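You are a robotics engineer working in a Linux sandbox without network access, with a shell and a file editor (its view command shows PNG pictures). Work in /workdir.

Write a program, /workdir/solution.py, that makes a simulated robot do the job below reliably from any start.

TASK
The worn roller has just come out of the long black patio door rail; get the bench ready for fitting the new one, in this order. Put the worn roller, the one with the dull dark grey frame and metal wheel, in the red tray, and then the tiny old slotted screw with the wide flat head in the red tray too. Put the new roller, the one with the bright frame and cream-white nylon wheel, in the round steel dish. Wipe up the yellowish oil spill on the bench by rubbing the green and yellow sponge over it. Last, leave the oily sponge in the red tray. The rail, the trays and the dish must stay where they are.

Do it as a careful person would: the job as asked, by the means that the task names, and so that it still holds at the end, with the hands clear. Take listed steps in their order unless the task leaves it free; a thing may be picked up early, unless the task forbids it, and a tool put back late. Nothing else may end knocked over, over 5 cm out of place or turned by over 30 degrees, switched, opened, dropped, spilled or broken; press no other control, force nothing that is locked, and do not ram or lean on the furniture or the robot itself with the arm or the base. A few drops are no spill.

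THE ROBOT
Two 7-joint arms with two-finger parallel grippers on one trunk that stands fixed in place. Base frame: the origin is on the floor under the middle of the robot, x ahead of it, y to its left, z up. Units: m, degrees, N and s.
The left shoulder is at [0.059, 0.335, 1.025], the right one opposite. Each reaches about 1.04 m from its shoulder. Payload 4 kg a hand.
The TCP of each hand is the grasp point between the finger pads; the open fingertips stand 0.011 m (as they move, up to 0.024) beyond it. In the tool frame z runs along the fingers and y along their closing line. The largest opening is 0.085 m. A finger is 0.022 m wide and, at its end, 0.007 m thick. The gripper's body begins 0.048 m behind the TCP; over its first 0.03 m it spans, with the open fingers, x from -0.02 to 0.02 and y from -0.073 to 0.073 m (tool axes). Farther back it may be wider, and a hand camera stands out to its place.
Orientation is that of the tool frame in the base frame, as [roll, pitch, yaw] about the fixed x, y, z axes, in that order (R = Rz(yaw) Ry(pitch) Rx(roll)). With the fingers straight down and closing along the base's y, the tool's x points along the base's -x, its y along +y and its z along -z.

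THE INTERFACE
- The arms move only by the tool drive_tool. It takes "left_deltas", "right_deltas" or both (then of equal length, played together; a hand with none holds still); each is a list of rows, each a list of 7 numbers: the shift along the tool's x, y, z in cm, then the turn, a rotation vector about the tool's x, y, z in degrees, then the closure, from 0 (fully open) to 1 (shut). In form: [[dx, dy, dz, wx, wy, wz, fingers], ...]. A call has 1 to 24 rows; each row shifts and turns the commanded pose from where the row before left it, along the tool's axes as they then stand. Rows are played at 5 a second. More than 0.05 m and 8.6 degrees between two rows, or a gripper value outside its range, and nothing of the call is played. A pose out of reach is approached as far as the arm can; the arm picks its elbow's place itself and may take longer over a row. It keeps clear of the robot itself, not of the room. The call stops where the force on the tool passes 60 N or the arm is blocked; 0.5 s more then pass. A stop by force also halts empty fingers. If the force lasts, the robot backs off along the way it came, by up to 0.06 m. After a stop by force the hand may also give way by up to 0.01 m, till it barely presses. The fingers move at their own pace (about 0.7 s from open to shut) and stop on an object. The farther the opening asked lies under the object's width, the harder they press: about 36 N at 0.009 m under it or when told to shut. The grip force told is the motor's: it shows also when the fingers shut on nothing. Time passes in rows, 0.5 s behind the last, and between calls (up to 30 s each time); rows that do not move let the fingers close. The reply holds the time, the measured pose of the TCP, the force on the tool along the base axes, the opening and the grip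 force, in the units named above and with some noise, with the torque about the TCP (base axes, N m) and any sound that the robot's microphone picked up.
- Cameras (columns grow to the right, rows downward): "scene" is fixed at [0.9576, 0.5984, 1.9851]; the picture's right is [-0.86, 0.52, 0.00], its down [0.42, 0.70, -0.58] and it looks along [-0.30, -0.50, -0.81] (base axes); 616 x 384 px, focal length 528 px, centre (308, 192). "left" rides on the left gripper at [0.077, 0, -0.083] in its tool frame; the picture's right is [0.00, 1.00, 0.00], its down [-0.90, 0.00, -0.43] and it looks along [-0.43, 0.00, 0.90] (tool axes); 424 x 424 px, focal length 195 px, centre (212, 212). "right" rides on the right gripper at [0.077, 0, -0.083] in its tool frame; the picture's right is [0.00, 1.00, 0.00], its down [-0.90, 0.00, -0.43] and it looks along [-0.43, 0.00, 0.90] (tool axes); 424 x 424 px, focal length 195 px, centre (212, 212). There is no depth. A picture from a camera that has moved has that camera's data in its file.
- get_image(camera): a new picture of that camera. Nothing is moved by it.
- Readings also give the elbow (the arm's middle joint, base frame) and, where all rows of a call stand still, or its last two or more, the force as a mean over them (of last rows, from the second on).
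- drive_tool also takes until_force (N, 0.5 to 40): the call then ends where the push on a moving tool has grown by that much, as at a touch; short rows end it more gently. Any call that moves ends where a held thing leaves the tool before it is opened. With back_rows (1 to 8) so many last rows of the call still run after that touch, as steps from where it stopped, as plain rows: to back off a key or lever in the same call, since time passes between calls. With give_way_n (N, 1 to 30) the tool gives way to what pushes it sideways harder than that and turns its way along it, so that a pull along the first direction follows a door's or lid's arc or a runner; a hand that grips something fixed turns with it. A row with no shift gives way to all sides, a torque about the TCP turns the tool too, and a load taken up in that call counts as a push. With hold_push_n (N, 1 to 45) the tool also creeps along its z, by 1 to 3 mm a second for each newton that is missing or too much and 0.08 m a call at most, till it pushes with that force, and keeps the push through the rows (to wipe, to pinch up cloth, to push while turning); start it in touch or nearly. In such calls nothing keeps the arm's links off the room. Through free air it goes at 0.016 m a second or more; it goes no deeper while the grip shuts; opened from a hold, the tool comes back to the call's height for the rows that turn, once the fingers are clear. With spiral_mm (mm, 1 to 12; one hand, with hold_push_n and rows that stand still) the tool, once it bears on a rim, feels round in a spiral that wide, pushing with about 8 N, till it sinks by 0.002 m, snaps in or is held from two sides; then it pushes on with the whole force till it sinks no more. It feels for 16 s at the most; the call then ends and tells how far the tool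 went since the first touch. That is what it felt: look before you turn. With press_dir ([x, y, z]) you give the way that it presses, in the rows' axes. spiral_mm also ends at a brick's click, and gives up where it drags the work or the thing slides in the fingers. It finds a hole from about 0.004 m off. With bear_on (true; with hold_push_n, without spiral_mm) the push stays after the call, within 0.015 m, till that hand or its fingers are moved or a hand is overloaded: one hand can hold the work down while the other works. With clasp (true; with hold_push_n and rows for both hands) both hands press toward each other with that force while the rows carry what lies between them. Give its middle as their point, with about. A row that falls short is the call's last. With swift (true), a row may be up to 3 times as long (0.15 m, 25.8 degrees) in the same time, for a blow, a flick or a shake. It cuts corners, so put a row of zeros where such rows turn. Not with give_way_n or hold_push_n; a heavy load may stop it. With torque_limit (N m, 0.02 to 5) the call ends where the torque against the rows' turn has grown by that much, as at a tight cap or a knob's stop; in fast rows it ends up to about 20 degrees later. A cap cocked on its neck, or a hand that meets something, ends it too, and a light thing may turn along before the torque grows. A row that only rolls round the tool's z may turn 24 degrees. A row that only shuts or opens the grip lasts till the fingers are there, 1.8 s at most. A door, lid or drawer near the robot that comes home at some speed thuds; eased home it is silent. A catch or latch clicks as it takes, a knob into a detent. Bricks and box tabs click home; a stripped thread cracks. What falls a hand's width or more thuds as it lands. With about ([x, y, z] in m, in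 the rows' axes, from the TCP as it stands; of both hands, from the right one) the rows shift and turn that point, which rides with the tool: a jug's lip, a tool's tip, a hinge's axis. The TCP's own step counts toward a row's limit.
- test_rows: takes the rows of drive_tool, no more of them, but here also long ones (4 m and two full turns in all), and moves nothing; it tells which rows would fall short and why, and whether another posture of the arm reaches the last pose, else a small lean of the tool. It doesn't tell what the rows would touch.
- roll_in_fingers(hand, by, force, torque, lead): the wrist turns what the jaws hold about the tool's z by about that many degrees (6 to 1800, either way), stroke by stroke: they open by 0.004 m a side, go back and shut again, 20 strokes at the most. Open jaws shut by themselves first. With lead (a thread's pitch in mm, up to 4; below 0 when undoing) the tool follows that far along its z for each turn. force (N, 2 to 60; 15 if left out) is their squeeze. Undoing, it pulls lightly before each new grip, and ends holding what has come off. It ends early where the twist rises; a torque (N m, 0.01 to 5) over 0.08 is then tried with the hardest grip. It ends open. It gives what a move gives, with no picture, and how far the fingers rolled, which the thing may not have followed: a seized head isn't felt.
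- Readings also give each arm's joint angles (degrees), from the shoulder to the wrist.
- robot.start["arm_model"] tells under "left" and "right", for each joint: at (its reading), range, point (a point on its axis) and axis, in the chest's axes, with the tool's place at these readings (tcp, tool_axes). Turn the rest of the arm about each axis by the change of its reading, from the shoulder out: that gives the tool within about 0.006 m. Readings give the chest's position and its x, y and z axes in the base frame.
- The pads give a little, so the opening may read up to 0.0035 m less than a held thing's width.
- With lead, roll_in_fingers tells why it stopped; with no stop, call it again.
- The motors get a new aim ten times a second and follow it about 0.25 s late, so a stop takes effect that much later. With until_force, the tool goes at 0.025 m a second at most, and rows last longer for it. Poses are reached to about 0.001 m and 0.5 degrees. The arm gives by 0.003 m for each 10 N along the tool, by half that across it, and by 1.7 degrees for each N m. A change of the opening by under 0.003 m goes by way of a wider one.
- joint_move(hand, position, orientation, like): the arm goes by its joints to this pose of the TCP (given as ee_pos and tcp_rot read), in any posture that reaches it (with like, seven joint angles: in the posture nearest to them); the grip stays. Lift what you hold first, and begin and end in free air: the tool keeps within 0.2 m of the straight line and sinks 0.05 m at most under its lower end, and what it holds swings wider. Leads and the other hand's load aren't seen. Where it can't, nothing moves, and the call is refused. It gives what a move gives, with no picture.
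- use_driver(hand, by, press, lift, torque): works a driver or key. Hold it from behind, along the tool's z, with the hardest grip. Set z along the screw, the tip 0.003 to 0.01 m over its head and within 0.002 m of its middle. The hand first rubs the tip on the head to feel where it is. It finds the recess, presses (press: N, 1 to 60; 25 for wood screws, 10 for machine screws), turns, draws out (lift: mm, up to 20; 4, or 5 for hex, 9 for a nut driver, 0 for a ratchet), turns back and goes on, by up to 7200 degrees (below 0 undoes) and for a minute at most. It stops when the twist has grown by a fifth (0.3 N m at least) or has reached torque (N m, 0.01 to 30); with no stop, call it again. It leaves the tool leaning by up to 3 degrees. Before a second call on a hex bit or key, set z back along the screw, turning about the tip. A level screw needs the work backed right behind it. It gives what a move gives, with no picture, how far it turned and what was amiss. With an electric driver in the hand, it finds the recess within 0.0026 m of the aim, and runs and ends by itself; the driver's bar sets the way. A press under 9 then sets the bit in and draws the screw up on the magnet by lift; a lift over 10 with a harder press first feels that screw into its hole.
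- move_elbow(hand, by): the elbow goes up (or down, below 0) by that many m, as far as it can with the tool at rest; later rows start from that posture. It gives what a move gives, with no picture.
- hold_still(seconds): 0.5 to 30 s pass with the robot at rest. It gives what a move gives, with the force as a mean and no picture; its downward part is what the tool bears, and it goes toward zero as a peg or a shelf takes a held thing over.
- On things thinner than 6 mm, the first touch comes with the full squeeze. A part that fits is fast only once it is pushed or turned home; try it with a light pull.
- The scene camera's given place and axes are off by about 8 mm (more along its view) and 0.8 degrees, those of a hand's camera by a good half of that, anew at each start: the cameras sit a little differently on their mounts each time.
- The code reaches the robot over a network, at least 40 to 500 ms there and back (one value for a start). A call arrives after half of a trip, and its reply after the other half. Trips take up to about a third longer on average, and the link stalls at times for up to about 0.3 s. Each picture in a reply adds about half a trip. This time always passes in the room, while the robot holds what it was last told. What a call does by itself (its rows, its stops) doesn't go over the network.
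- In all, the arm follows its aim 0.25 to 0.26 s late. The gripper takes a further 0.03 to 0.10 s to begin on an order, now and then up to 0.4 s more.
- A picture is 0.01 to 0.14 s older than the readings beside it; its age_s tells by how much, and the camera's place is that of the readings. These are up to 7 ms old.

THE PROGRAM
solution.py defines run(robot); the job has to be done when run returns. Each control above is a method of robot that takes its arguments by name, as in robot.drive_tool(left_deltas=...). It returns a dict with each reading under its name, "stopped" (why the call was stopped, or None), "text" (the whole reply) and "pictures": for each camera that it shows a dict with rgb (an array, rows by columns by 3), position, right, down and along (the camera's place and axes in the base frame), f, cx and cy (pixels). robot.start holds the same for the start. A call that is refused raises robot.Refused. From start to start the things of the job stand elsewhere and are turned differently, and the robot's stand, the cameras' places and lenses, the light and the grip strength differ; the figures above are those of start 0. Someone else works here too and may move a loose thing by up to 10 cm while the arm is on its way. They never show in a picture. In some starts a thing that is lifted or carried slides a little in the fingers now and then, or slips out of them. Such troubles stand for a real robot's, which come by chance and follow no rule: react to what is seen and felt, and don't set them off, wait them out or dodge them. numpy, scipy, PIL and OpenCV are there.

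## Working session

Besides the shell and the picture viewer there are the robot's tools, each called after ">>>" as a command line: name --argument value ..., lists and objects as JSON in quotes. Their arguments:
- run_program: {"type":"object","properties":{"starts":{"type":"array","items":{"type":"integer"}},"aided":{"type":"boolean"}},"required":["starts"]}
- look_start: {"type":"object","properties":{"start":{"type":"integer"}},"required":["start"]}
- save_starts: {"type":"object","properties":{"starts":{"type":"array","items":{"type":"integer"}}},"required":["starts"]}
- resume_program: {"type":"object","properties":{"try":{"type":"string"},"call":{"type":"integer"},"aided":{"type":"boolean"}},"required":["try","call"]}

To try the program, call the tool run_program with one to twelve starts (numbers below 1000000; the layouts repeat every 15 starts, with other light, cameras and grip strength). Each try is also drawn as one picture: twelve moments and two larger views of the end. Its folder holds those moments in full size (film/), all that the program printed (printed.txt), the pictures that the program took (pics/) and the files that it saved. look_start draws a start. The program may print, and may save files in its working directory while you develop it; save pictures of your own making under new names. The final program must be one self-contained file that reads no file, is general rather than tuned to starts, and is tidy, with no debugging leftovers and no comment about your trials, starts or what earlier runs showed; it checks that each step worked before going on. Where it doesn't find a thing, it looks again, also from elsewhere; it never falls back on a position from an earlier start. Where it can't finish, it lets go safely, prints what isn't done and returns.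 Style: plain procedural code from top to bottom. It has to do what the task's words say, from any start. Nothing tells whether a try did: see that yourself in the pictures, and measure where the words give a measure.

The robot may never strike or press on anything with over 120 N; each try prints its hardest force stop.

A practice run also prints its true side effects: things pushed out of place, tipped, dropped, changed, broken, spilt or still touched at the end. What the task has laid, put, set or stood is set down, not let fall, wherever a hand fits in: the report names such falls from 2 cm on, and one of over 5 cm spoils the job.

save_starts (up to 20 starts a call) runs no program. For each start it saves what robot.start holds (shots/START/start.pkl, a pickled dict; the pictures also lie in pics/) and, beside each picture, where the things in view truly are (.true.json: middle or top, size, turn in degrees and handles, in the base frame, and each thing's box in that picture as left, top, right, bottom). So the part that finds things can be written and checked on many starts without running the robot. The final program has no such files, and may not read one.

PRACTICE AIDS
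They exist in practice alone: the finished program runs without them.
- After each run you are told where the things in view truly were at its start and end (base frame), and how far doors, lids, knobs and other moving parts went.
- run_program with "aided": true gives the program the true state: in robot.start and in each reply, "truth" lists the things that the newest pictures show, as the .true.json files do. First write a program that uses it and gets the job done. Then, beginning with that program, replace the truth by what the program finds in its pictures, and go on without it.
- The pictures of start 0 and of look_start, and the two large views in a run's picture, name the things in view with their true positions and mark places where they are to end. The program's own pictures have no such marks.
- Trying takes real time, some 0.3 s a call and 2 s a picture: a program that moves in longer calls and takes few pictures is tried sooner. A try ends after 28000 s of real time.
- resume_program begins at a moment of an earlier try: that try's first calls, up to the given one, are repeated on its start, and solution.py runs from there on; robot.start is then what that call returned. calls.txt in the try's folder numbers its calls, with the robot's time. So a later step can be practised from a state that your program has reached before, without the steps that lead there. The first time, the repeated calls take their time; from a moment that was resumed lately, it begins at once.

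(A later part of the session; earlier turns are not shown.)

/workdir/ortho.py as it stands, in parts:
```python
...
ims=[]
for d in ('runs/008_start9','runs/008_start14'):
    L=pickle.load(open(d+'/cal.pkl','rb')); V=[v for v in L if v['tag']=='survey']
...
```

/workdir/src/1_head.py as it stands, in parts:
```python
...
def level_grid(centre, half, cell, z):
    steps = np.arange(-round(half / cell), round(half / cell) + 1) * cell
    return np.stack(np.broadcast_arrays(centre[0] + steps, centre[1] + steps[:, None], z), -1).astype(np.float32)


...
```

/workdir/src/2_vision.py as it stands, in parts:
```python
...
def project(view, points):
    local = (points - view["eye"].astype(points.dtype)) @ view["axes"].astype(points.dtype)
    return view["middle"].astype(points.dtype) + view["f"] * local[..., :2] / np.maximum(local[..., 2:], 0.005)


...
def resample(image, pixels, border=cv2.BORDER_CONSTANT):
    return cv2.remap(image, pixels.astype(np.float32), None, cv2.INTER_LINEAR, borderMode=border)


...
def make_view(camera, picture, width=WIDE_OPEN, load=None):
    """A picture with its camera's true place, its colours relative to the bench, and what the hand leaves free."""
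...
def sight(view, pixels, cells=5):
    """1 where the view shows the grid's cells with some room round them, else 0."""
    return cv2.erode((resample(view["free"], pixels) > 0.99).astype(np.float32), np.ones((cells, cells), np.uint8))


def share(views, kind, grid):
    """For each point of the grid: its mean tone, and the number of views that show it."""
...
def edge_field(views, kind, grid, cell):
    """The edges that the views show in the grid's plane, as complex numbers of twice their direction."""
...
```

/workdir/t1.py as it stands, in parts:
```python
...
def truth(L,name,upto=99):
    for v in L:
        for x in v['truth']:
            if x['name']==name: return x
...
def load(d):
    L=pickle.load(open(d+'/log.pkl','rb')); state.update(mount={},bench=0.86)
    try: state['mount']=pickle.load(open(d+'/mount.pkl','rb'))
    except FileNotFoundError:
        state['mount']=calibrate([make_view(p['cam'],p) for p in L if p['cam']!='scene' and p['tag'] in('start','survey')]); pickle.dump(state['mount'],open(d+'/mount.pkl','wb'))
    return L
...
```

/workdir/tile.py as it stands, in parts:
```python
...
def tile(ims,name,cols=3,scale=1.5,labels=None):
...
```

```bash
cd /workdir && ls && cat src/1_head.py
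```

```text
build.sh
cal.py
col.py
collect.py
mont.py
ortho.py
pics
rect.py
runs
shots
solution.py
src
start0
t1.py
tile.py
v
"""Clear the bench for fitting a new patio door roller.

Lengths are in m, angles in degrees. A hand's pose is [x, y, z, heading, pitch]: the heading
points to the side where the hand's camera sits, and the pitch swings the fingers that way.
A thing's place holds "at" (the middle of its foot), "yaw" and "side" (-1 if it lies turned over).
"""
import cv2
import numpy as np
from scipy import fft, ndimage
from scipy.optimize import least_squares, minimize
from scipy.spatial.transform import Rotation

HANDS = ("right", "left")
WIDE_OPEN = 0.085
TOOL_LENGTH = 0.3095                    # from the wrist to the TCP
UPPER_ARM, FOREARM = 0.421, 0.314
CAMERA_AT = np.array([0.077, 0.0, -0.083])
CAMERA_AXES = np.array([[0, 1, 0], [-0.9026, 0, -0.4305], [-0.4305, 0, 0.9026]]).T
USUAL_BENCH_HEIGHT = 0.86               # a first guess; the bench is then felt
MAP_HALF, MAP_CELL, MAP_LAYERS = 0.56, 0.002, 40
UP = np.array([0.0, 0.0, 1.0])

state = {}


class GiveUp(Exception):
    """The job cannot be taken any further."""


# ---------------------------------------------------------------- geometry

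def wrap(angle):
    return (angle + 180.0) % 360.0 - 180.0


def ramp(value, low, high):
    return np.clip((value - low) / (high - low), 0.0, 1.0)


def bearing(vector):
    return np.degrees(np.arctan2(vector[1], vector[0]))


def apart(a, b):
    return float(np.hypot(a[0] - b[0], a[1] - b[1]))


def spin(yaw):
    c, s = np.cos(np.radians(yaw)), np.sin(np.radians(yaw))
    return np.array([[c, -s, 0], [s, c, 0], [0, 0, 1]])


def tool_axes(pose):
    c, s = np.cos(np.radians(pose[4])), np.sin(np.radians(pose[4]))
    return spin(pose[3]) @ np.array([[c, 0, s], [0, -1, 0], [s, 0, -c]])


def shifted(pose, by):
    return np.r_[pose[:3] + by, pose[3:]]


def circle(radius, x=0.0, y=0.0, first=0, last=360):
    turn = np.radians(np.linspace(first, last, 37))
    return np.c_[x + radius * np.cos(turn), y + radius * np.sin(turn)]


def rectangle(length, width):
    return np.array([[1, 1], [-1, 1], [-1, -1], [1, -1], [1, 1]]) * [length / 2, width / 2]


def along_lines(lines, step):
    """Evenly spread points on the lines, and the lines' direction (radians) at each."""
    points, directions = [], []
    for line in lines:
        legs = np.diff(line, axis=0)
        ends = np.r_[0, np.cumsum(np.hypot(*legs.T))]
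        marks = np.arange(step / 2, ends[-1], step)
        points.append(np.c_[np.interp(marks, ends, line[:, 0]), np.interp(marks, ends, line[:, 1])])
        directions.append(np.arctan2(legs[:, 1], legs[:, 0])[np.searchsorted(ends, marks) - 1])
    return np.vstack(points), np.concatenate(directions)


def placed(place, points, height=0.0):
    """Flat points in a thing's own axes, as points in the base frame."""
    points = np.atleast_2d(points) * [1, place["side"]]
    return place["at"] + np.c_[points, np.full(len(points), height)] @ spin(place["yaw"]).T


def level_grid(centre, half, cell, z):
    steps = np.arange(-round(half / cell), round(half / cell) + 1) * cell
    return np.stack(np.broadcast_arrays(centre[0] + steps, centre[1] + steps[:, None], z), -1).astype(np.float32)


# ---------------------------------------------------------------- shapes of the things and the hand

ROLLER_LINES = [
    np.array([[-27.3, 14.4], [17, 14.4], [19.5, 11.5], [20, 0.5], [27, -4], [27, -7], [12, -7.5], [7, -9],
              [3, -14], [-24, -14.2], [-27.3, -11], [-27.3, 14.4]]) / 1000,
    circle(0.0175, -0.0208, -0.0096, 112, 345),
    circle(0.0033, -0.0208, -0.0096),
    circle(0.0025, 0.013, -0.0008)]
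RAIL_LINE = np.array([[300, 29], [0, 29], [0, -14.5], [27, -14.5], [27, -29], [300, -29]]) / 1000
HANDLE_LINE = np.array([[0, 5], [-6, 12], [-13, 12], [-20, 10], [-40, 14], [-98, 14], [-105, 7], [-105, -7], [-98, -14],
                        [-40, -14], [-20, -10], [-13, -12], [-6, -12], [0, -5], [0, 5]]) / 1000
SHAFT_LENGTH = 0.105
RAIL_GAP = 0.024                        # the rail lies on boards this thick
RAIL_OVERHANG = 0.109                   # and stands out this far over the first one
FLOOR = 0.003                           # thickness of the tray's and the dish's floor

# lines: the edges seen from above, at height "top"; tone: the colour that shows them; cell: the
# fineness of the search; span: the turn after which the thing looks the same; least: a passing score
SHAPES = {
    "red tray": dict(lines=[rectangle(0.15, 0.12)], top=0.030, tone="red", cell=0.002, span=180, least=0.3),
    "dish": dict(lines=[circle(0.0745)], top=0.043, tone="light", cell=0.0015, span=0, least=0.2),
    "rail": dict(lines=[RAIL_LINE], top=0.052, tone="dark", cell=0.002, span=360, least=0.3),
    "sponge": dict(lines=[rectangle(0.09, 0.06)], top=0.031, tone="green", cell=0.002, span=180, least=0.3),
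    "screwdriver": dict(lines=[HANDLE_LINE], top=0.014, tone="blue", cell=0.002, span=360, least=0.45),
    "worn roller": dict(lines=ROLLER_LINES, top=0.013, tone="light", cell=0.001, span=360, least=0.3),
    "new roller": dict(lines=ROLLER_LINES, top=0.013, tone="light", cell=0.001, span=360, least=0.3),
    "screw": dict(lines=[circle(0.006)], top=0.0155, tone="light", cell=0.0007, span=0, least=0.25),
}


def finger_reach(width):
    """How far the fingertips stand beyond the TCP at this opening."""
    return np.sqrt(0.0575 ** 2 - (width / 2 - 0.0057) ** 2) - 0.033


def hand_parts(width):
    """The gripper as prisms along the tool's x: (first x, last x, outline in y and z)."""
    y, z = width / 2, finger_reach(width)
    finger = [
        (0.011, [[y, z], [y + 0.0075, z], [y + 0.014, z - 0.02], [y + 0.024, z - 0.038], [y, z - 0.038]]),
        (0.0135, [[y + 0.001, z - 0.037], [y + 0.024, z - 0.037], [y + 0.032, z - 0.05], [0.062 + y / 6, -0.064 - y / 2],
                  [0.035, -0.095], [0.01, -0.078]]),
        (0.0195, [[y + 0.002, z - 0.039], [y + 0.013, z - 0.039], [y + 0.013, z - 0.049], [0.02, -0.083], [0.007, -0.078]])]
    parts = [(-half, half, np.array(outline + outline[:1]) * [sign, 1]) for half, outline in finger for sign in (1, -1)]
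    return parts + [(-0.03, 0.03, rectangle(0.06, 0.03) - [0, 0.079])]


BODY_PARTS = [(-0.038, 0.038, rectangle(0.076, 0.08) - [0, 0.115]),
              (-0.053, -0.03, rectangle(0.045, 0.05) - [0, 0.107]),
              (0.05, 0.105, rectangle(0.05, 0.05) - [0, 0.095]),
              (-0.046, 0.085, rectangle(0.092, 0.06) - [0, 0.18])]


def hand_points(width):
    """Points all over the gripper's skin, in the tool frame."""
    clouds = []
    for parts, step in ((hand_parts(width), 0.005), (BODY_PARTS, 0.014)):
        for first, last, outline in parts:
            ring = np.vstack([outline, along_lines([outline], step)[0]])
            for x in np.linspace(first, last, int((last - first) / step / 2) + 2):
                clouds.append(np.c_[np.full(len(ring), x), ring])
    return np.vstack(clouds)


def footprint(name):
    hull = cv2.convexHull(np.vstack(SHAPES[name]["lines"]).astype(np.float32))[:, 0].astype(float)
    return np.vstack([hull, hull[:1]])
```

```bash
cd /workdir && cat src/2_vision.py && cat t1.py && cat collect.py && cat tile.py
```

```text
# ---------------------------------------------------------------- pictures

def project(view, points):
    local = (points - view["eye"].astype(points.dtype)) @ view["axes"].astype(points.dtype)
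    return view["middle"].astype(points.dtype) + view["f"] * local[..., :2] / np.maximum(local[..., 2:], 0.005)


def rays(view, pixels):
    out = np.c_[(pixels - view["middle"]) / view["f"], np.ones(len(pixels))] @ view["axes"].T
    return out / np.linalg.norm(out, axis=1, keepdims=True)


def resample(image, pixels, border=cv2.BORDER_CONSTANT):
    return cv2.remap(image, pixels.astype(np.float32), None, cv2.INTER_LINEAR, borderMode=border)


def remount(view, error):
    """The view with its camera shifted and turned on its mount."""
    return dict(view, eye=view["eye"] + view["axes"] @ error[:3],
                axes=view["axes"] @ Rotation.from_rotvec(error[3:]).as_matrix())


def make_view(camera, picture, width=WIDE_OPEN, load=None):
    """A picture with its camera's true place, its colours relative to the bench, and what the hand leaves free."""
    rgb = np.asarray(picture["rgb"], np.float32)
    greys = rgb.reshape(-1, 3)[::7]
    greys = greys[(greys.min(1) >= 0.75 * greys.max(1)) & (greys.max(1) < 250)]
    white = np.median(greys[greys[:, 1] >= np.percentile(greys[:, 1], 70)], axis=0) + 1
    view = dict(camera=camera, eye=np.array(picture["position"], float), f=float(picture["f"]),
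                axes=np.array([picture["right"], picture["down"], picture["along"]], float).T,
                middle=np.array([picture["cx"], picture["cy"]]) - 0.5,
                light=np.log((rgb / white + 0.05) / 1.05), free=np.ones(rgb.shape[:2], np.float32))
    if camera == "scene":
        return view
    error = state["mount"].get(camera, np.zeros(6))
    on_tool = remount(dict(view, eye=CAMERA_AT, axes=CAMERA_AXES), error)
    solids = [np.array([[x, *corner] for x in (first, last) for corner in outline])
              for first, last, outline in hand_parts(width)]
    for solid in solids + ([] if load is None else [load]):
        cv2.fillConvexPoly(view["free"], cv2.convexHull(project(on_tool, solid).astype(np.int32)), 0)
    margin = 11 if camera in state["mount"] else 35
    view["free"] = cv2.erode(view["free"], np.ones((margin, margin), np.uint8))
    return remount(view, error)


def tone(view, kind):
    """How much each pixel has of the named colour."""
    light = view["light"]
    if kind == "light":
        return light
    level, red, blue = light[..., 1], light[..., 0] - light[..., 1], light[..., 2] - light[..., 1]
    if kind == "red":
        return ramp(red, 0.24, 0.5) * ramp(blue, -0.45, -0.3)
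    if kind == "green":
        return ramp(np.minimum(-red, -blue), 0.1, 0.3)
    if kind == "blue":
        return ramp(np.minimum(-red, blue), 0.06, 0.2)
    if kind == "dark":
        return ramp(-level, 0.4, 1.3) * ramp(-abs(red), -0.35, -0.2)
    if kind == "oil":
        return ramp(-blue, 0.04, 0.12) * ramp(blue, -0.4, -0.3) * ramp(-abs(red), -0.1, -0.05) * ramp(level, -0.8, -0.6)
    return np.maximum(ramp(np.hypot(red, blue), 0.1, 0.2), ramp(-level, 0.75, 1.05))       # not bench


def sight(view, pixels, cells=5):
    """1 where the view shows the grid's cells with some room round them, else 0."""
    return cv2.erode((resample(view["free"], pixels) > 0.99).astype(np.float32), np.ones((cells, cells), np.uint8))


def share(views, kind, grid):
    """For each point of the grid: its mean tone, and the number of views that show it."""
    total = count = 0
    for view in views:
        pixels = project(view, grid)
        seen = sight(view, pixels, 1)
        total, count = total + seen * resample(tone(view, kind), pixels), count + seen
    return total / np.maximum(count, 1), count


def patches(mask, grid, least_cells):
    """The mask's connected patches as lists of points, the largest first."""
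    _, labels, stats, _ = cv2.connectedComponentsWithStats(mask.astype(np.uint8))
    areas = stats[1:, cv2.CC_STAT_AREA]
    return [grid[labels == k + 1].astype(float) for k in np.argsort(-areas) if areas[k] >= least_cells]


# ---------------------------------------------------------------- how the cameras sit on their mounts

def landmarks(view, grid, cell):
    """Features of the view as seen from straight above: points, descriptors and pixels."""
    pixels = project(view, grid)
    grey = np.clip(np.exp(resample(view["light"].mean(2), pixels)) * 200, 0, 255).astype(np.uint8)
    steep = np.linalg.norm(grid[..., :2] - view["eye"][:2], axis=-1) < 1.3 * (view["eye"][2] - grid[0, 0, 2])
    sift = cv2.SIFT_create(900, contrastThreshold=0.015)
    found = sift.detect(grey, (sight(view, pixels, 9) * steep).astype(np.uint8))
    keys = list({key.pt: cv2.KeyPoint(*key.pt, key.size, 0, key.response, key.octave)
                 for key in found if key.size < 14}.values())
    if len(keys) < 2:
        return None
    keys, descriptors = sift.compute(grey, keys)
    points = grid[0, 0] + np.c_[(np.array([key.pt for key in keys]) - 0.25) * cell, np.zeros(len(keys))]
    return points, descriptors, project(view, points)


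def calibrate(views):
    """The mount errors with which the rays to the same features meet best."""
    marks = [landmarks(view, level_grid(view["eye"], 0.38, 0.001, state["bench"] + 0.01), 0.001) for view in views]
    pairs = []
    for i, j in zip(*np.triu_indices(len(views), 1)):
        if marks[i] is None or marks[j] is None:
            continue
        (points_a, a, pixels_a), (points_b, b, pixels_b) = marks[i], marks[j]
        unlike = np.sqrt(np.maximum((a ** 2).sum(1)[:, None] + (b ** 2).sum(1) - 2 * a @ b.T, 0))
        unlike[np.linalg.norm(points_a[:, None] - points_b, axis=-1) > 0.06] = 1000
        best, ranked = unlike.argmin(1), np.sort(unlike, axis=1)
        sure = (unlike.argmin(0)[best] == np.arange(len(a))) & (ranked[:, 0] < np.minimum(240, 0.8 * ranked[:, 1]))
        if sure.any():
            pairs.append((i, j, pixels_a[sure], pixels_b[best[sure]]))
    spread = np.tile([0.004, 0.004, 0.008, 0.007, 0.007, 0.007], 2)

    def misses(errors, softness):
        fixed = [remount(view, errors.reshape(2, 6)[HANDS.index(view["camera"])]) for view in views]
        out = [errors / spread]
        for i, j, pixels_a, pixels_b in pairs:
            a, b, base = rays(fixed[i], pixels_a), rays(fixed[j], pixels_b), fixed[j]["eye"] - fixed[i]["eye"]
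            across_a, across_b = np.cross(base, a), np.cross(base, b)
            miss = fixed[i]["f"] * (across_a * b).sum(1) / np.sqrt((across_a ** 2 + across_b ** 2).sum(1) + 1e-9)
            out.append(np.sign(miss) * np.sqrt(np.log1p((miss / softness) ** 2)))
        return np.concatenate(out)

    errors = np.zeros(12)
    for softness in (4, 1.5, 0.6, 0.35):
        errors = least_squares(misses, errors, x_scale=spread, max_nfev=15, args=(softness,)).x
    return dict(zip(HANDS, errors.reshape(2, 6)))


# ---------------------------------------------------------------- finding things

def edge_field(views, kind, grid, cell):
    """The edges that the views show in the grid's plane, as complex numbers of twice their direction."""
    total = weights = 0
    for view in views:
        pixels = project(view, grid)
        distance = np.linalg.norm(grid - view["eye"].astype(np.float32), axis=-1)
        pixel = float(view["eye"][2] - grid[0, 0, 2]) * 1.1 / view["f"]
        image = cv2.GaussianBlur(tone(view, kind), (0, 0), max(0.6, 0.7 * cell / pixel))
        flat = np.atleast_3d(resample(image, pixels, cv2.BORDER_REPLICATE))
        slope = (np.gradient(flat, axis=0) - 1j * np.gradient(flat, axis=1)) * max(1.0, pixel / cell)
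        strongest = cv2.dilate((abs(slope) ** 2).mean(2), np.ones((3, 3), np.uint8))
        faint = 0.025 if kind == "light" else 0.1
        weight = sight(view, pixels) / distance ** 3
        total, weights = total + weight * (slope ** 2).mean(2) / (strongest + faint ** 2), weights + weight
    return (total / (weights + 1.0)).astype(np.complex64)


def outline_places(name, views, centre, radius, foot, count=1):
    """The places within the radius where the thing's outline fits the views best, the best first."""
    shape = SHAPES[name]
    cell = shape["cell"] * (1.5 if radius > 0.2 else 1)
    points, directions = along_lines(shape["lines"], cell / 2)
    size = np.linalg.norm(points, axis=1).max()
    grid = level_grid(centre, radius + size + 3 * cell, cell, foot + shape["top"])
    field = edge_field(views, shape["tone"], grid, cell)

    def template(yaw, side):
        offsets = (points * [1, side]) @ spin(yaw)[:2, :2].T / cell
        return offsets, np.exp(-2j * (side * directions + np.radians(yaw))) / len(points)

    def misfit(guess, side):
        offsets, weights = template(np.degrees(guess[2] * cell / size), side)
        return -(ndimage.map_coordinates(field, (offsets + guess[:2]).T[::-1], order=1) * weights).real.sum()

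    cells, padded = len(field), fft.next_fast_len(len(field))
    spectrum = fft.fft2(ndimage.gaussian_filter(field, 0.6), (padded, padded))
    yaws = np.arange(0, max(shape["span"], 1), max(2.0, np.degrees(3 * cell / size)))
    turns = [(yaw, side) for yaw in yaws for side in ((1, -1) if "roller" in name else (1,))]
    best, which = np.full((cells, cells), -1.0, np.float32), np.zeros((cells, cells), int)
    for k, (yaw, side) in enumerate(turns):
        offsets, weights = template(yaw, side)
        kernel = np.zeros((padded, padded), np.complex64)
        np.add.at(kernel, tuple(np.round(-offsets).astype(int).T[::-1]), weights)
        score = fft.ifft2(spectrum * fft.fft2(kernel)).real[:cells, :cells]
        which[score > best] = k
        best = np.maximum(best, score)
    best[np.linalg.norm(grid[..., :2] - centre[:2], axis=-1) > radius] = -1
    rows, columns = np.nonzero((best == ndimage.maximum_filter(best, 11)) & (best > 0))
    places = []
    for k in np.argsort(-best[rows, columns])[:count + 2]:
        yaw, side = turns[which[rows[k], columns[k]]]
        guess = np.array([columns[k], rows[k], np.radians(yaw) * size / cell])
        fit = minimize(misfit, guess, (side,), "Nelder-Mead",
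                       options=dict(initial_simplex=guess + np.eye(4, 3), xatol=0.03, fatol=0.001))
        places.append(dict(at=np.r_[grid[0, 0, :2] + fit.x[:2] * cell, foot], side=side, score=-fit.fun,
                           yaw=wrap(np.degrees(fit.x[2] * cell / size)) if shape["span"] else 0.0))
    return sorted(places, key=lambda place: -place["score"])[:count]


import pickle,glob,time,sys
from solution import *
import solution
np.set_printoptions(precision=1,suppress=True,linewidth=200)
def truth(L,name,upto=99):
    for v in L:
        for x in v['truth']:
            if x['name']==name: return x
N={'red tray':'red scrap tray','dish':'parts dish','sponge':'sponge','screwdriver':'flat screwdriver','worn roller':'worn door roller','new roller':'new nylon roller','screw':'old slotted screw','rail':'worn door roller'}
def load(d):
    L=pickle.load(open(d+'/log.pkl','rb')); state.update(mount={},bench=0.86)
    try: state['mount']=pickle.load(open(d+'/mount.pkl','rb'))
    except FileNotFoundError:
        state['mount']=calibrate([make_view(p['cam'],p) for p in L if p['cam']!='scene' and p['tag'] in('start','survey')]); pickle.dump(state['mount'],open(d+'/mount.pkl','wb'))
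    return L
if __name__=='__main__':
  for d in sorted(glob.glob('runs/008*')):
    t0=time.time(); L=load(d); print(d,round(time.time()-t0,1))
    V=[make_view(p['cam'],p) for p in L if p['tag']=='survey']; c=np.mean([v['eye'] for v in V],0)+[0.03,0,0]
    for n in N:
        t=truth(L,N[n]); t0=time.time()
        P=outline_places(n,V,c,0.42,0.912 if n=='worn roller' else 0.86,3)
        if t is None: print('  ',n,'notruth',P[0]['at']*1000,[round(p['score'],2) for p in P]); continue
        tc=np.array(t['centre']); yaw=t.get('yaw',0)
        if n=='rail': yaw+=160; tc=tc+spin(yaw)@[-0.0335,-0.011,0]
        s=''
        for v in [make_view(p['cam'],p) for p in L if p['tag']==N[n] and n!='rail']:
            Q=outline_places(n,[v],tc,0.1,P[0]['at'][2],2); s+=f" | {(Q[0]['at']-tc)[:2]*1000} {[round(float(p['score']),2) for p in Q]}"
        print('  ',n,(P[0]['at']-tc)[:2]*1000,round(wrap(P[0]['yaw']-yaw)),[round(float(p['score']),2) for p in P],round(time.time()-t0,1),s)
import numpy as np, pickle, time, os
from scipy.spatial.transform import Rotation as Rot
S={}
SH={'left':np.array([0.059,0.335,1.025]),'right':np.array([0.059,-0.335,1.025])}
FLIP=np.diag([1.,-1,-1])
def wrap(a): return (a+180)%360-180
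def frame(h,p=0,r=0):
    return Rot.from_euler('z',h,degrees=True).as_matrix()@FLIP@Rot.from_euler('YX',[p,r],degrees=True).as_matrix()
def angles(R):
    h,p,r=Rot.from_matrix(R@FLIP).as_euler('ZYX',degrees=True); return np.array([h,-p,r])
def pose(h):
    r=S['r']; return np.array(r[h+'_ee_pos']), Rot.from_euler('xyz',r[h+'_tcp_rot'],degrees=True).as_matrix()
def az(h,p): d=p[:2]-SH[h][:2]; return np.degrees(np.arctan2(d[1],d[0]))
def reach(h,p,R): return np.linalg.norm(p-0.3095*R[:,2]-SH[h])<0.725
def go(robot,h,p,a,g=0,**k):
    p=np.array(p,float); a=np.array(list(a)+[0]*(3-len(a)),float)
    p0,R0=pose(h); a0=angles(R0)
    a0[0]=az(h,p0)+wrap(a0[0]-az(h,p0)); a[0]=az(h,p)+wrap(a[0]-az(h,p))
    n=int(max(1,np.ceil(np.linalg.norm(p-p0)/0.04),np.ceil(np.abs(a-a0).sum()/8)))
    rs=[];q,Q=p0,R0
    for i in range(1,n+1):
        q1,Q1=p0+(p-p0)*i/n,frame(*(a0+(a-a0)*i/n))
        rs.append([float(x) for x in [*(Q.T@(q1-q)*100),*Rot.from_matrix(Q.T@Q1).as_rotvec(degrees=True),g]]); q,Q=q1,Q1
    rs.append([0,0,0,0,0,0,g])
    for i in range(0,len(rs),24):
        S['r']=robot.drive_tool(**{h+'_deltas':rs[i:i+24]},**k)
    rep(h,p,frame(*a),'go %d'%len(rs))
def rep(h,p,R,s):
    q,Q=pose(h); r=S['r']
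    print(s,h,np.round(p,3),'err',np.round((q-p)*1000,1),np.round(np.degrees(Rot.from_matrix(R.T@Q).as_rotvec()),2),r['stopped'],r['time'],r[h+'_joint angles'],file=F)
log=[];T={}
def pic(robot,c,tag):
    r=robot.get_image(camera=c); v=r['pictures'][c]; v['cam']=c; v['tag']=tag; v['truth']=r['truth']; log.append(v)
    for t in r['truth']: T[t['name']]=t
def park(robot,h):
    p=SH[h]+[0.30,0.12 if h=='left' else -0.12,0.14]; go(robot,h,p,[az(h,p),0])
def over(robot,h,c,turn,tag,p0=5):
    for k in np.arange(0,1,0.02):
        cc=c+(np.append(SH[h][:2],c[2])-c)*k
        for pitch in range(p0,45,5):
            R=frame(az(h,cc)+turn,pitch); p=cc-R@[0.077,0,-0.083]
            if reach(h,p,R):
                go(robot,h,p,[az(h,cc)+turn,pitch]); pic(robot,h,tag); return
def close(robot,h,name):
    if name not in T: print('no',name); return
    for turn,d in((-35,0.11),(25,0.04)):
        c=np.array(T[name]['centre'])
        for pitch in range(0,66,5):
            tt=turn if pitch<35 else turn/4
            R=frame(az(h,c)+tt,pitch); p=c-R[:,2]*d; p[2]=max(p[2],0.93)
            if reach(h,p,R):
                q=pose(h)[0]
                if d>0.1 and q[2]<0.96: go(robot,h,q-pose(h)[1][:,2]*0.05,angles(pose(h)[1]))
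                go(robot,h,p,[az(h,c)+tt,pitch]); pic(robot,h,name); break
def run(robot):
    global F
    F=open('moves.txt','w')
    S['r']=robot.start; log.clear(); T.clear()
    for c,v in robot.start['pictures'].items(): v['cam']=c; v['tag']='start'; v['truth']=robot.start['truth']; log.append(v)
    for t in robot.start['truth']: T[t['name']]=t
    t=T['red scrap tray']; a=np.radians(t['yaw']+90); u=np.array([np.cos(a),np.sin(a),0]); v=np.array([-u[1],u[0],0])
    c=np.array(t['centre'])-0.05*u-0.22*v; c[2]=1.13
    park(robot,'left'); park(robot,'right'); pic(robot,'scene','parked')
    for du,dv,turn,p0 in((-0.2,-0.25,-45,25),(0.02,-0.28,45,15),(0.2,-0.2,0,30),(0,-0.05,-60,15),(-0.2,-0.04,10,35)):
        over(robot,'right',c+du*u+dv*v,turn,'survey',p0)
    names=['old slotted screw','new nylon roller','sponge','worn door roller']
    near=lambda n:min(SH,key=lambda h:np.linalg.norm(SH[h]-T[n]['centre']))
    done=[]
    for n in names:
        if n in T and near(n)=='right': close(robot,'right',n); done.append(n)
    q,Q=pose('right'); go(robot,'right',q-Q[:,2]*0.08,angles(Q)); park(robot,'right')
    for du,dv,turn,p0 in((-0.22,0.2,45,25),(0,0.24,-45,15),(0.2,0.16,0,30),(0,0.05,60,15),(-0.2,0.04,-10,35)):
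        over(robot,'left',c+du*u+dv*v,turn,'survey',p0)
    p,R=pose('left')
    for n in names:
        if n not in done: close(robot,'left',n)
    pickle.dump(log,open('log.pkl','wb')); F.close()
import cv2,numpy as np
def tile(ims,name,cols=3,scale=1.5,labels=None):
    out=[]
    H=max(i.shape[0] for i in ims);W=max(i.shape[1] for i in ims)
    for k,im in enumerate(ims):
        if im.ndim==2: im=np.dstack([im]*3)
        c=np.zeros((H,W,3),np.uint8); c[:im.shape[0],:im.shape[1]]=np.clip(im,0,255).astype(np.uint8)[:,:,::-1]
        c=cv2.resize(c,None,fx=scale,fy=scale,interpolation=cv2.INTER_CUBIC if scale>=1 else cv2.INTER_AREA)
        cv2.putText(c,str(labels[k] if labels else k),(5,18),0,.6,(0,0,255),2); out.append(c)
    while len(out)%cols: out.append(out[0]*0)
    cv2.imwrite('/workdir/v/'+name+'.png',np.vstack([np.hstack(out[i:i+cols]) for i in range(0,len(out),cols)]))
```

View /workdir/start0/pics/000_scene.png

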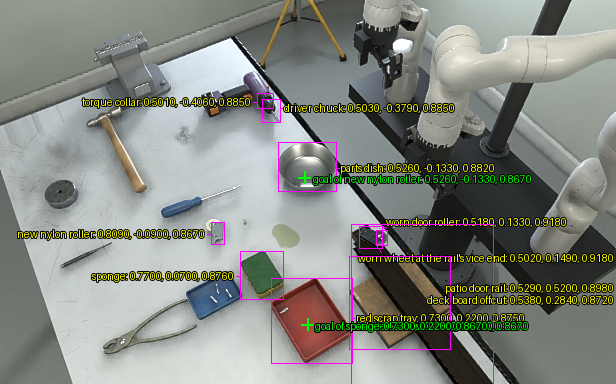

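```bash
cd /workdir && cat > o1.py <<'E'
from t1 import *
from tile import tile
ims=[]
for d in ['runs/008_start6','runs/008_start10']:
    L=load(d); V=[make_view(p['cam'],p) for p in L if p['tag']=='survey']; c=np.mean([v['eye'] for v in V],0)+[0.05,0,0]
    g=level_grid(c,0.5,0.00125,0.865); T=0;W=0
    for v in V:
        px=project(v,g); w=sight(v,px)/np.linalg.norm(g-v['eye'],axis=-1)**16; T=T+w[...,None]*np.exp(resample(v['light'],px)); W=W+w
    ims.append((T/(W[...,None]+1e-9)*190).transpose(1,0,2)[::-1,::-1])
    print([ (x['name'],np.round(x['centre'],3).tolist()) for x in L[0]['truth']])
tile(ims,'o1',2,1)
print(L[0]['truth'][:3])
E
python o1.py
```

```text
[('worn door roller', [0.468, 0.133, 0.918]), ('red scrap tray', [0.68, 0.22, 0.875]), ('new nylon roller', [0.739, -0.071, 0.867]), ('parts dish', [0.488, -0.228, 0.882]), ('sponge', [0.84, 0.222, 0.876]), ("worn wheel at the rail's vice end", [0.452, 0.149, 0.918]), ('deck board offcut', [0.488, 0.284, 0.872]), ('driver chuck', [0.453, -0.379, 0.885]), ('torque collar', [0.451, -0.406, 0.885])]
[('worn door roller', [0.568, 0.083, 0.918]), ('red scrap tray', [0.78, 0.17, 0.875]), ('new nylon roller', [0.822, -0.103, 0.867]), ('parts dish', [0.584, -0.263, 0.882]), ('sponge', [0.932, -0.079, 0.876]), ('driver chuck', [0.553, -0.428, 0.885]), ('torque collar', [0.552, -0.456, 0.885]), ('patio door rail', [0.579, 0.47, 0.898]), ('direction switch', [0.519, -0.506, 0.885]), ('driver trigger', [0.589, -0.494, 0.885]), ('cordless driver', [0.599, -0.52, 0.885]), ("worn wheel at the rail's vice end", [0.552, 0.099, 0.918]), ('deck board offcut', [0.594, 0.772, 0.872])]
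[{'name': 'worn door roller', 'centre': [0.568, 0.083, 0.918], 'size': [0.056, 0.029, 0.013], 'yaw': -70.0, 'tilt': 0, 'foot_top_z': [0.912, 0.925]}, {'name': 'red scrap tray', 'centre': [0.78, 0.17, 0.875], 'size': [0.15, 0.12, 0.03], 'yaw': -90.0, 'tilt': 0, 'foot_top_z': [0.86, 0.89]}, {'name': 'new nylon roller', 'centre': [0.822, -0.103, 0.867], 'size': [0.056, 0.029, 0.013], 'yaw': -160.0, 'tilt': 0, 'foot_top_z': [0.86, 0.873]}]
```

View /workdir/v/o1.png

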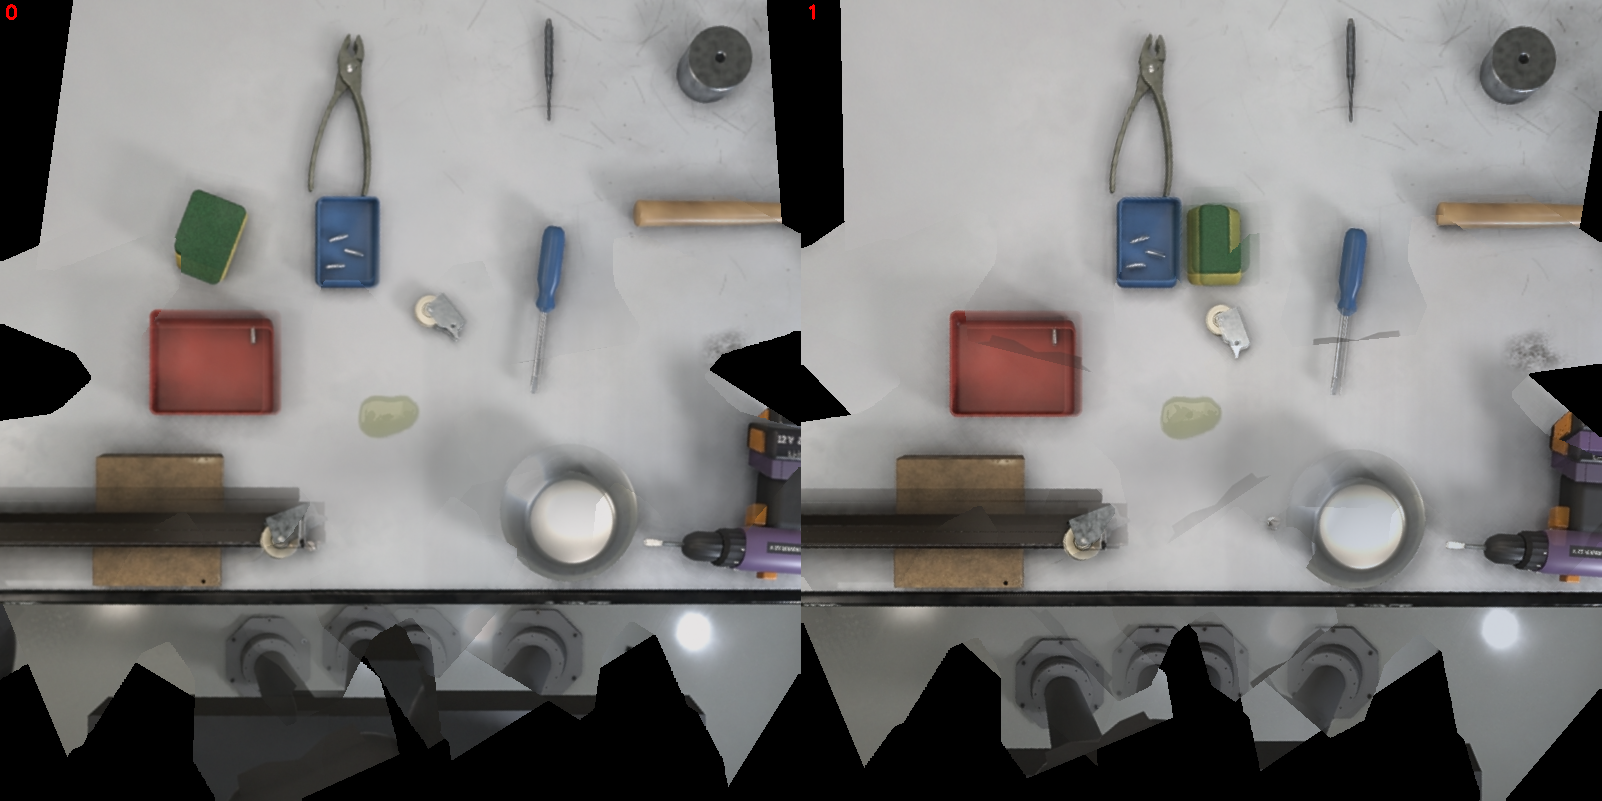

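```bash
cd /workdir && cat > o2.py <<'E'
from t1 import *
from tile import tile
ims=[]
for d in ['runs/008_start6','runs/008_start10','runs/008_start1','runs/008_start14']:
    L=load(d); V=[make_view(p['cam'],p) for p in L if p['tag']=='survey']; c=np.array(truth(L,'worn door roller')['centre'])
    g=level_grid(c,0.2,0.001,0.9); s,n=share(V,'dark',g)
    ims.append((s*255).T[::-1,::-1])
    g=level_grid(c,0.2,0.001,0.912)
    ims.append((abs(edge_field(V,'dark',g,0.002))*355).T[::-1,::-1])
    ims.append((abs(edge_field(V,'light',g,0.002))*355).T[::-1,::-1])
    ims.append([p for p in L if p['tag']=='worn door roller'][0]['rgb'][:401,:401])
tile(ims,'o1',4,0.9)
E
python o2.py
```

```text
(no output)
```

View /workdir/v/o1.png

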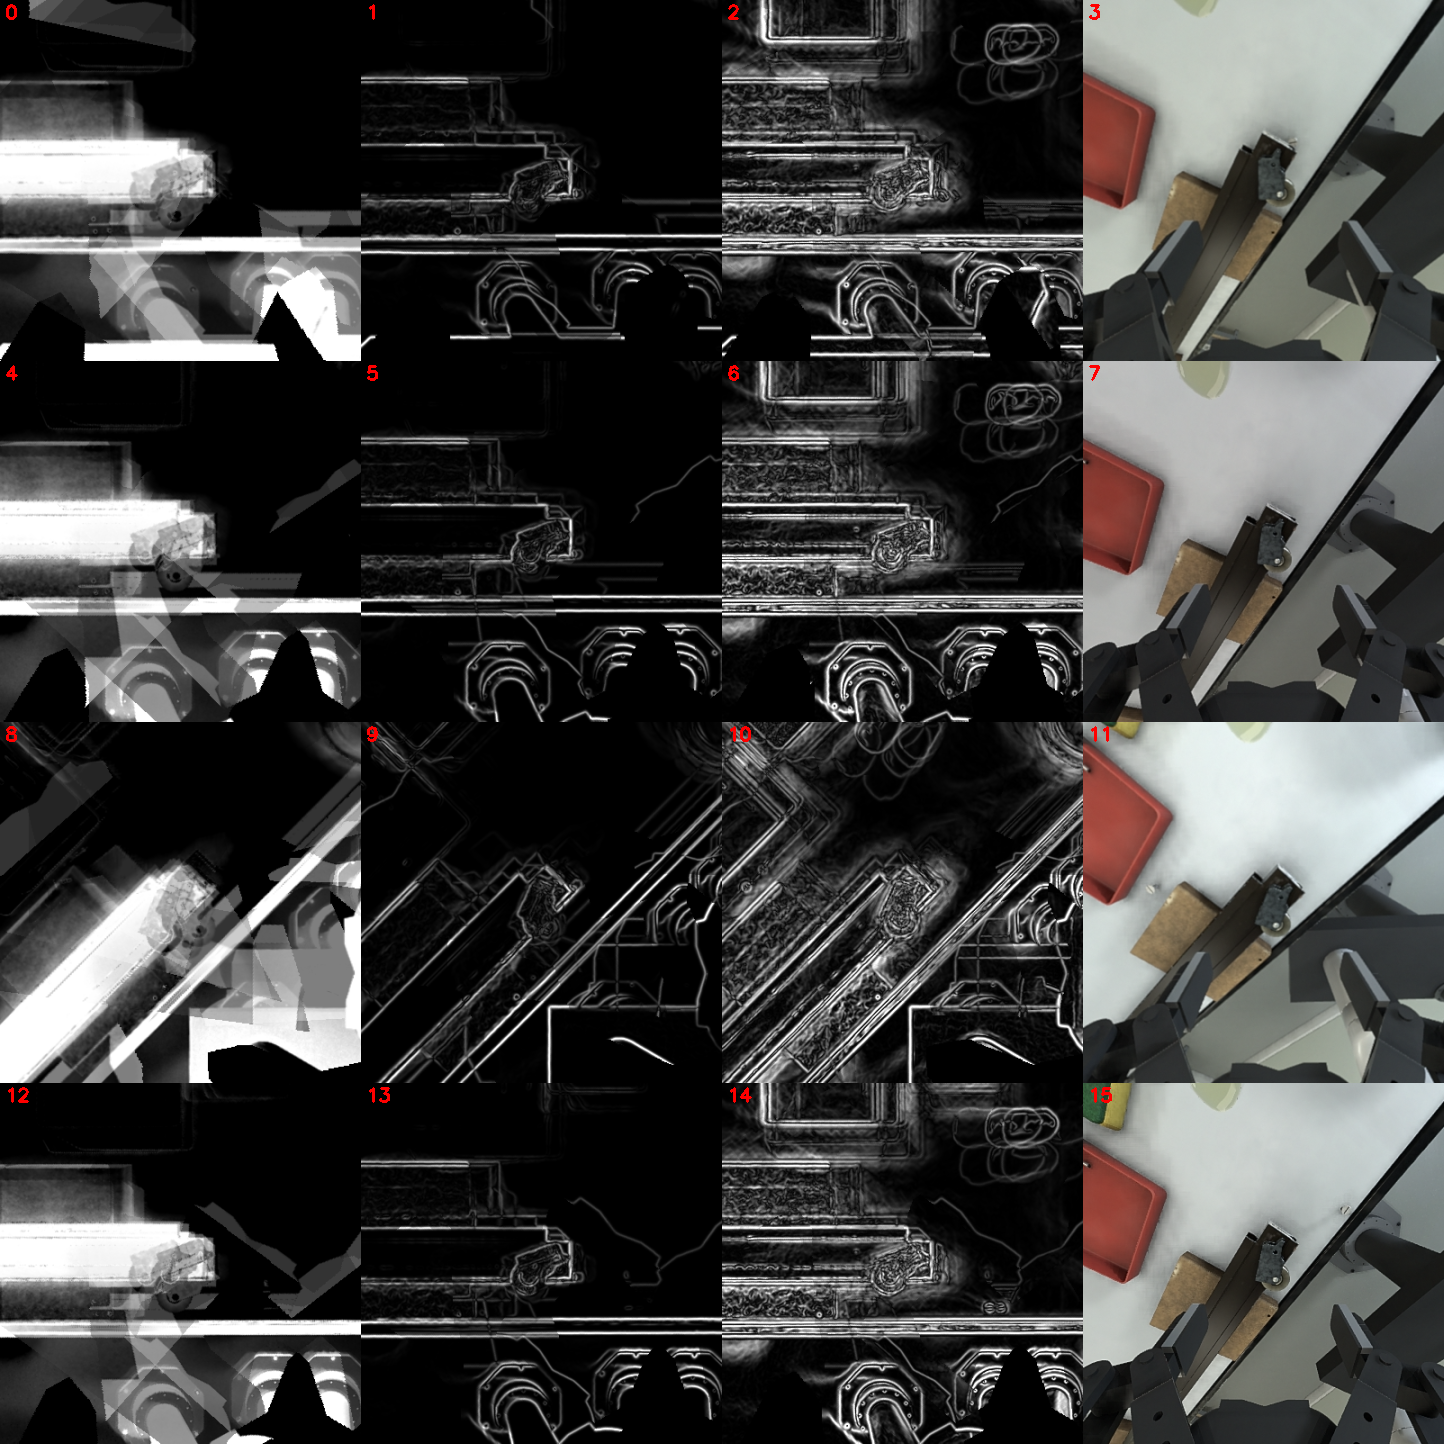

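```bash
cd /workdir && cat > o3.py <<'E'
from t1 import *
from tile import tile
ims=[]
for d in sorted(glob.glob('runs/008*')):
    L=load(d); t=truth(L,'old slotted screw')
    if t is None: continue
    c=np.array(t['centre'])
    V=[make_view(p['cam'],p) for p in L if p['tag']=='survey']; V.sort(key=lambda v:np.linalg.norm(v['eye']-c))
    C=[make_view(p['cam'],p) for p in L if p['tag']=='old slotted screw']
    g=level_grid(c,0.03,0.0004,0.8755)
    for v in (V[:6]+C+C+V)[:8]:
        ims.append(np.exp(resample(v['light'],project(v,g)))*190)
L=pickle.load(open('runs/007_start13/log.pkl','rb'))
print([(p['tag'],[ (x['centre'],x.get('tilt'),x['size']) for x in p['truth'] if 'slotted' in x['name']]) for p in L])
for p in L[-8:]:
    t=[x for x in p['truth'] if 'slotted' in x['name']]
    if t:
        v=make_view(p['cam'],p); u=project(v,np.array(t[0]['centre'])).astype(int)
        ims.append(cv2.resize(p['rgb'][u[1]-25:u[1]+25,u[0]-25:u[0]+25],(151,151),interpolation=cv2.INTER_CUBIC))
tile(ims,'o1',8,1.2)
E
python o3.py
```

```text
[('start', []), ('start', []), ('start', []), ('low', []), ('low', []), ('low', []), ('low', []), ('low', []), ('low', [([0.472, 0.019, 0.864], 79, [0.012, 0.012, 0.016])]), ('low', [([0.472, 0.019, 0.864], 79, [0.012, 0.012, 0.016])])]
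```

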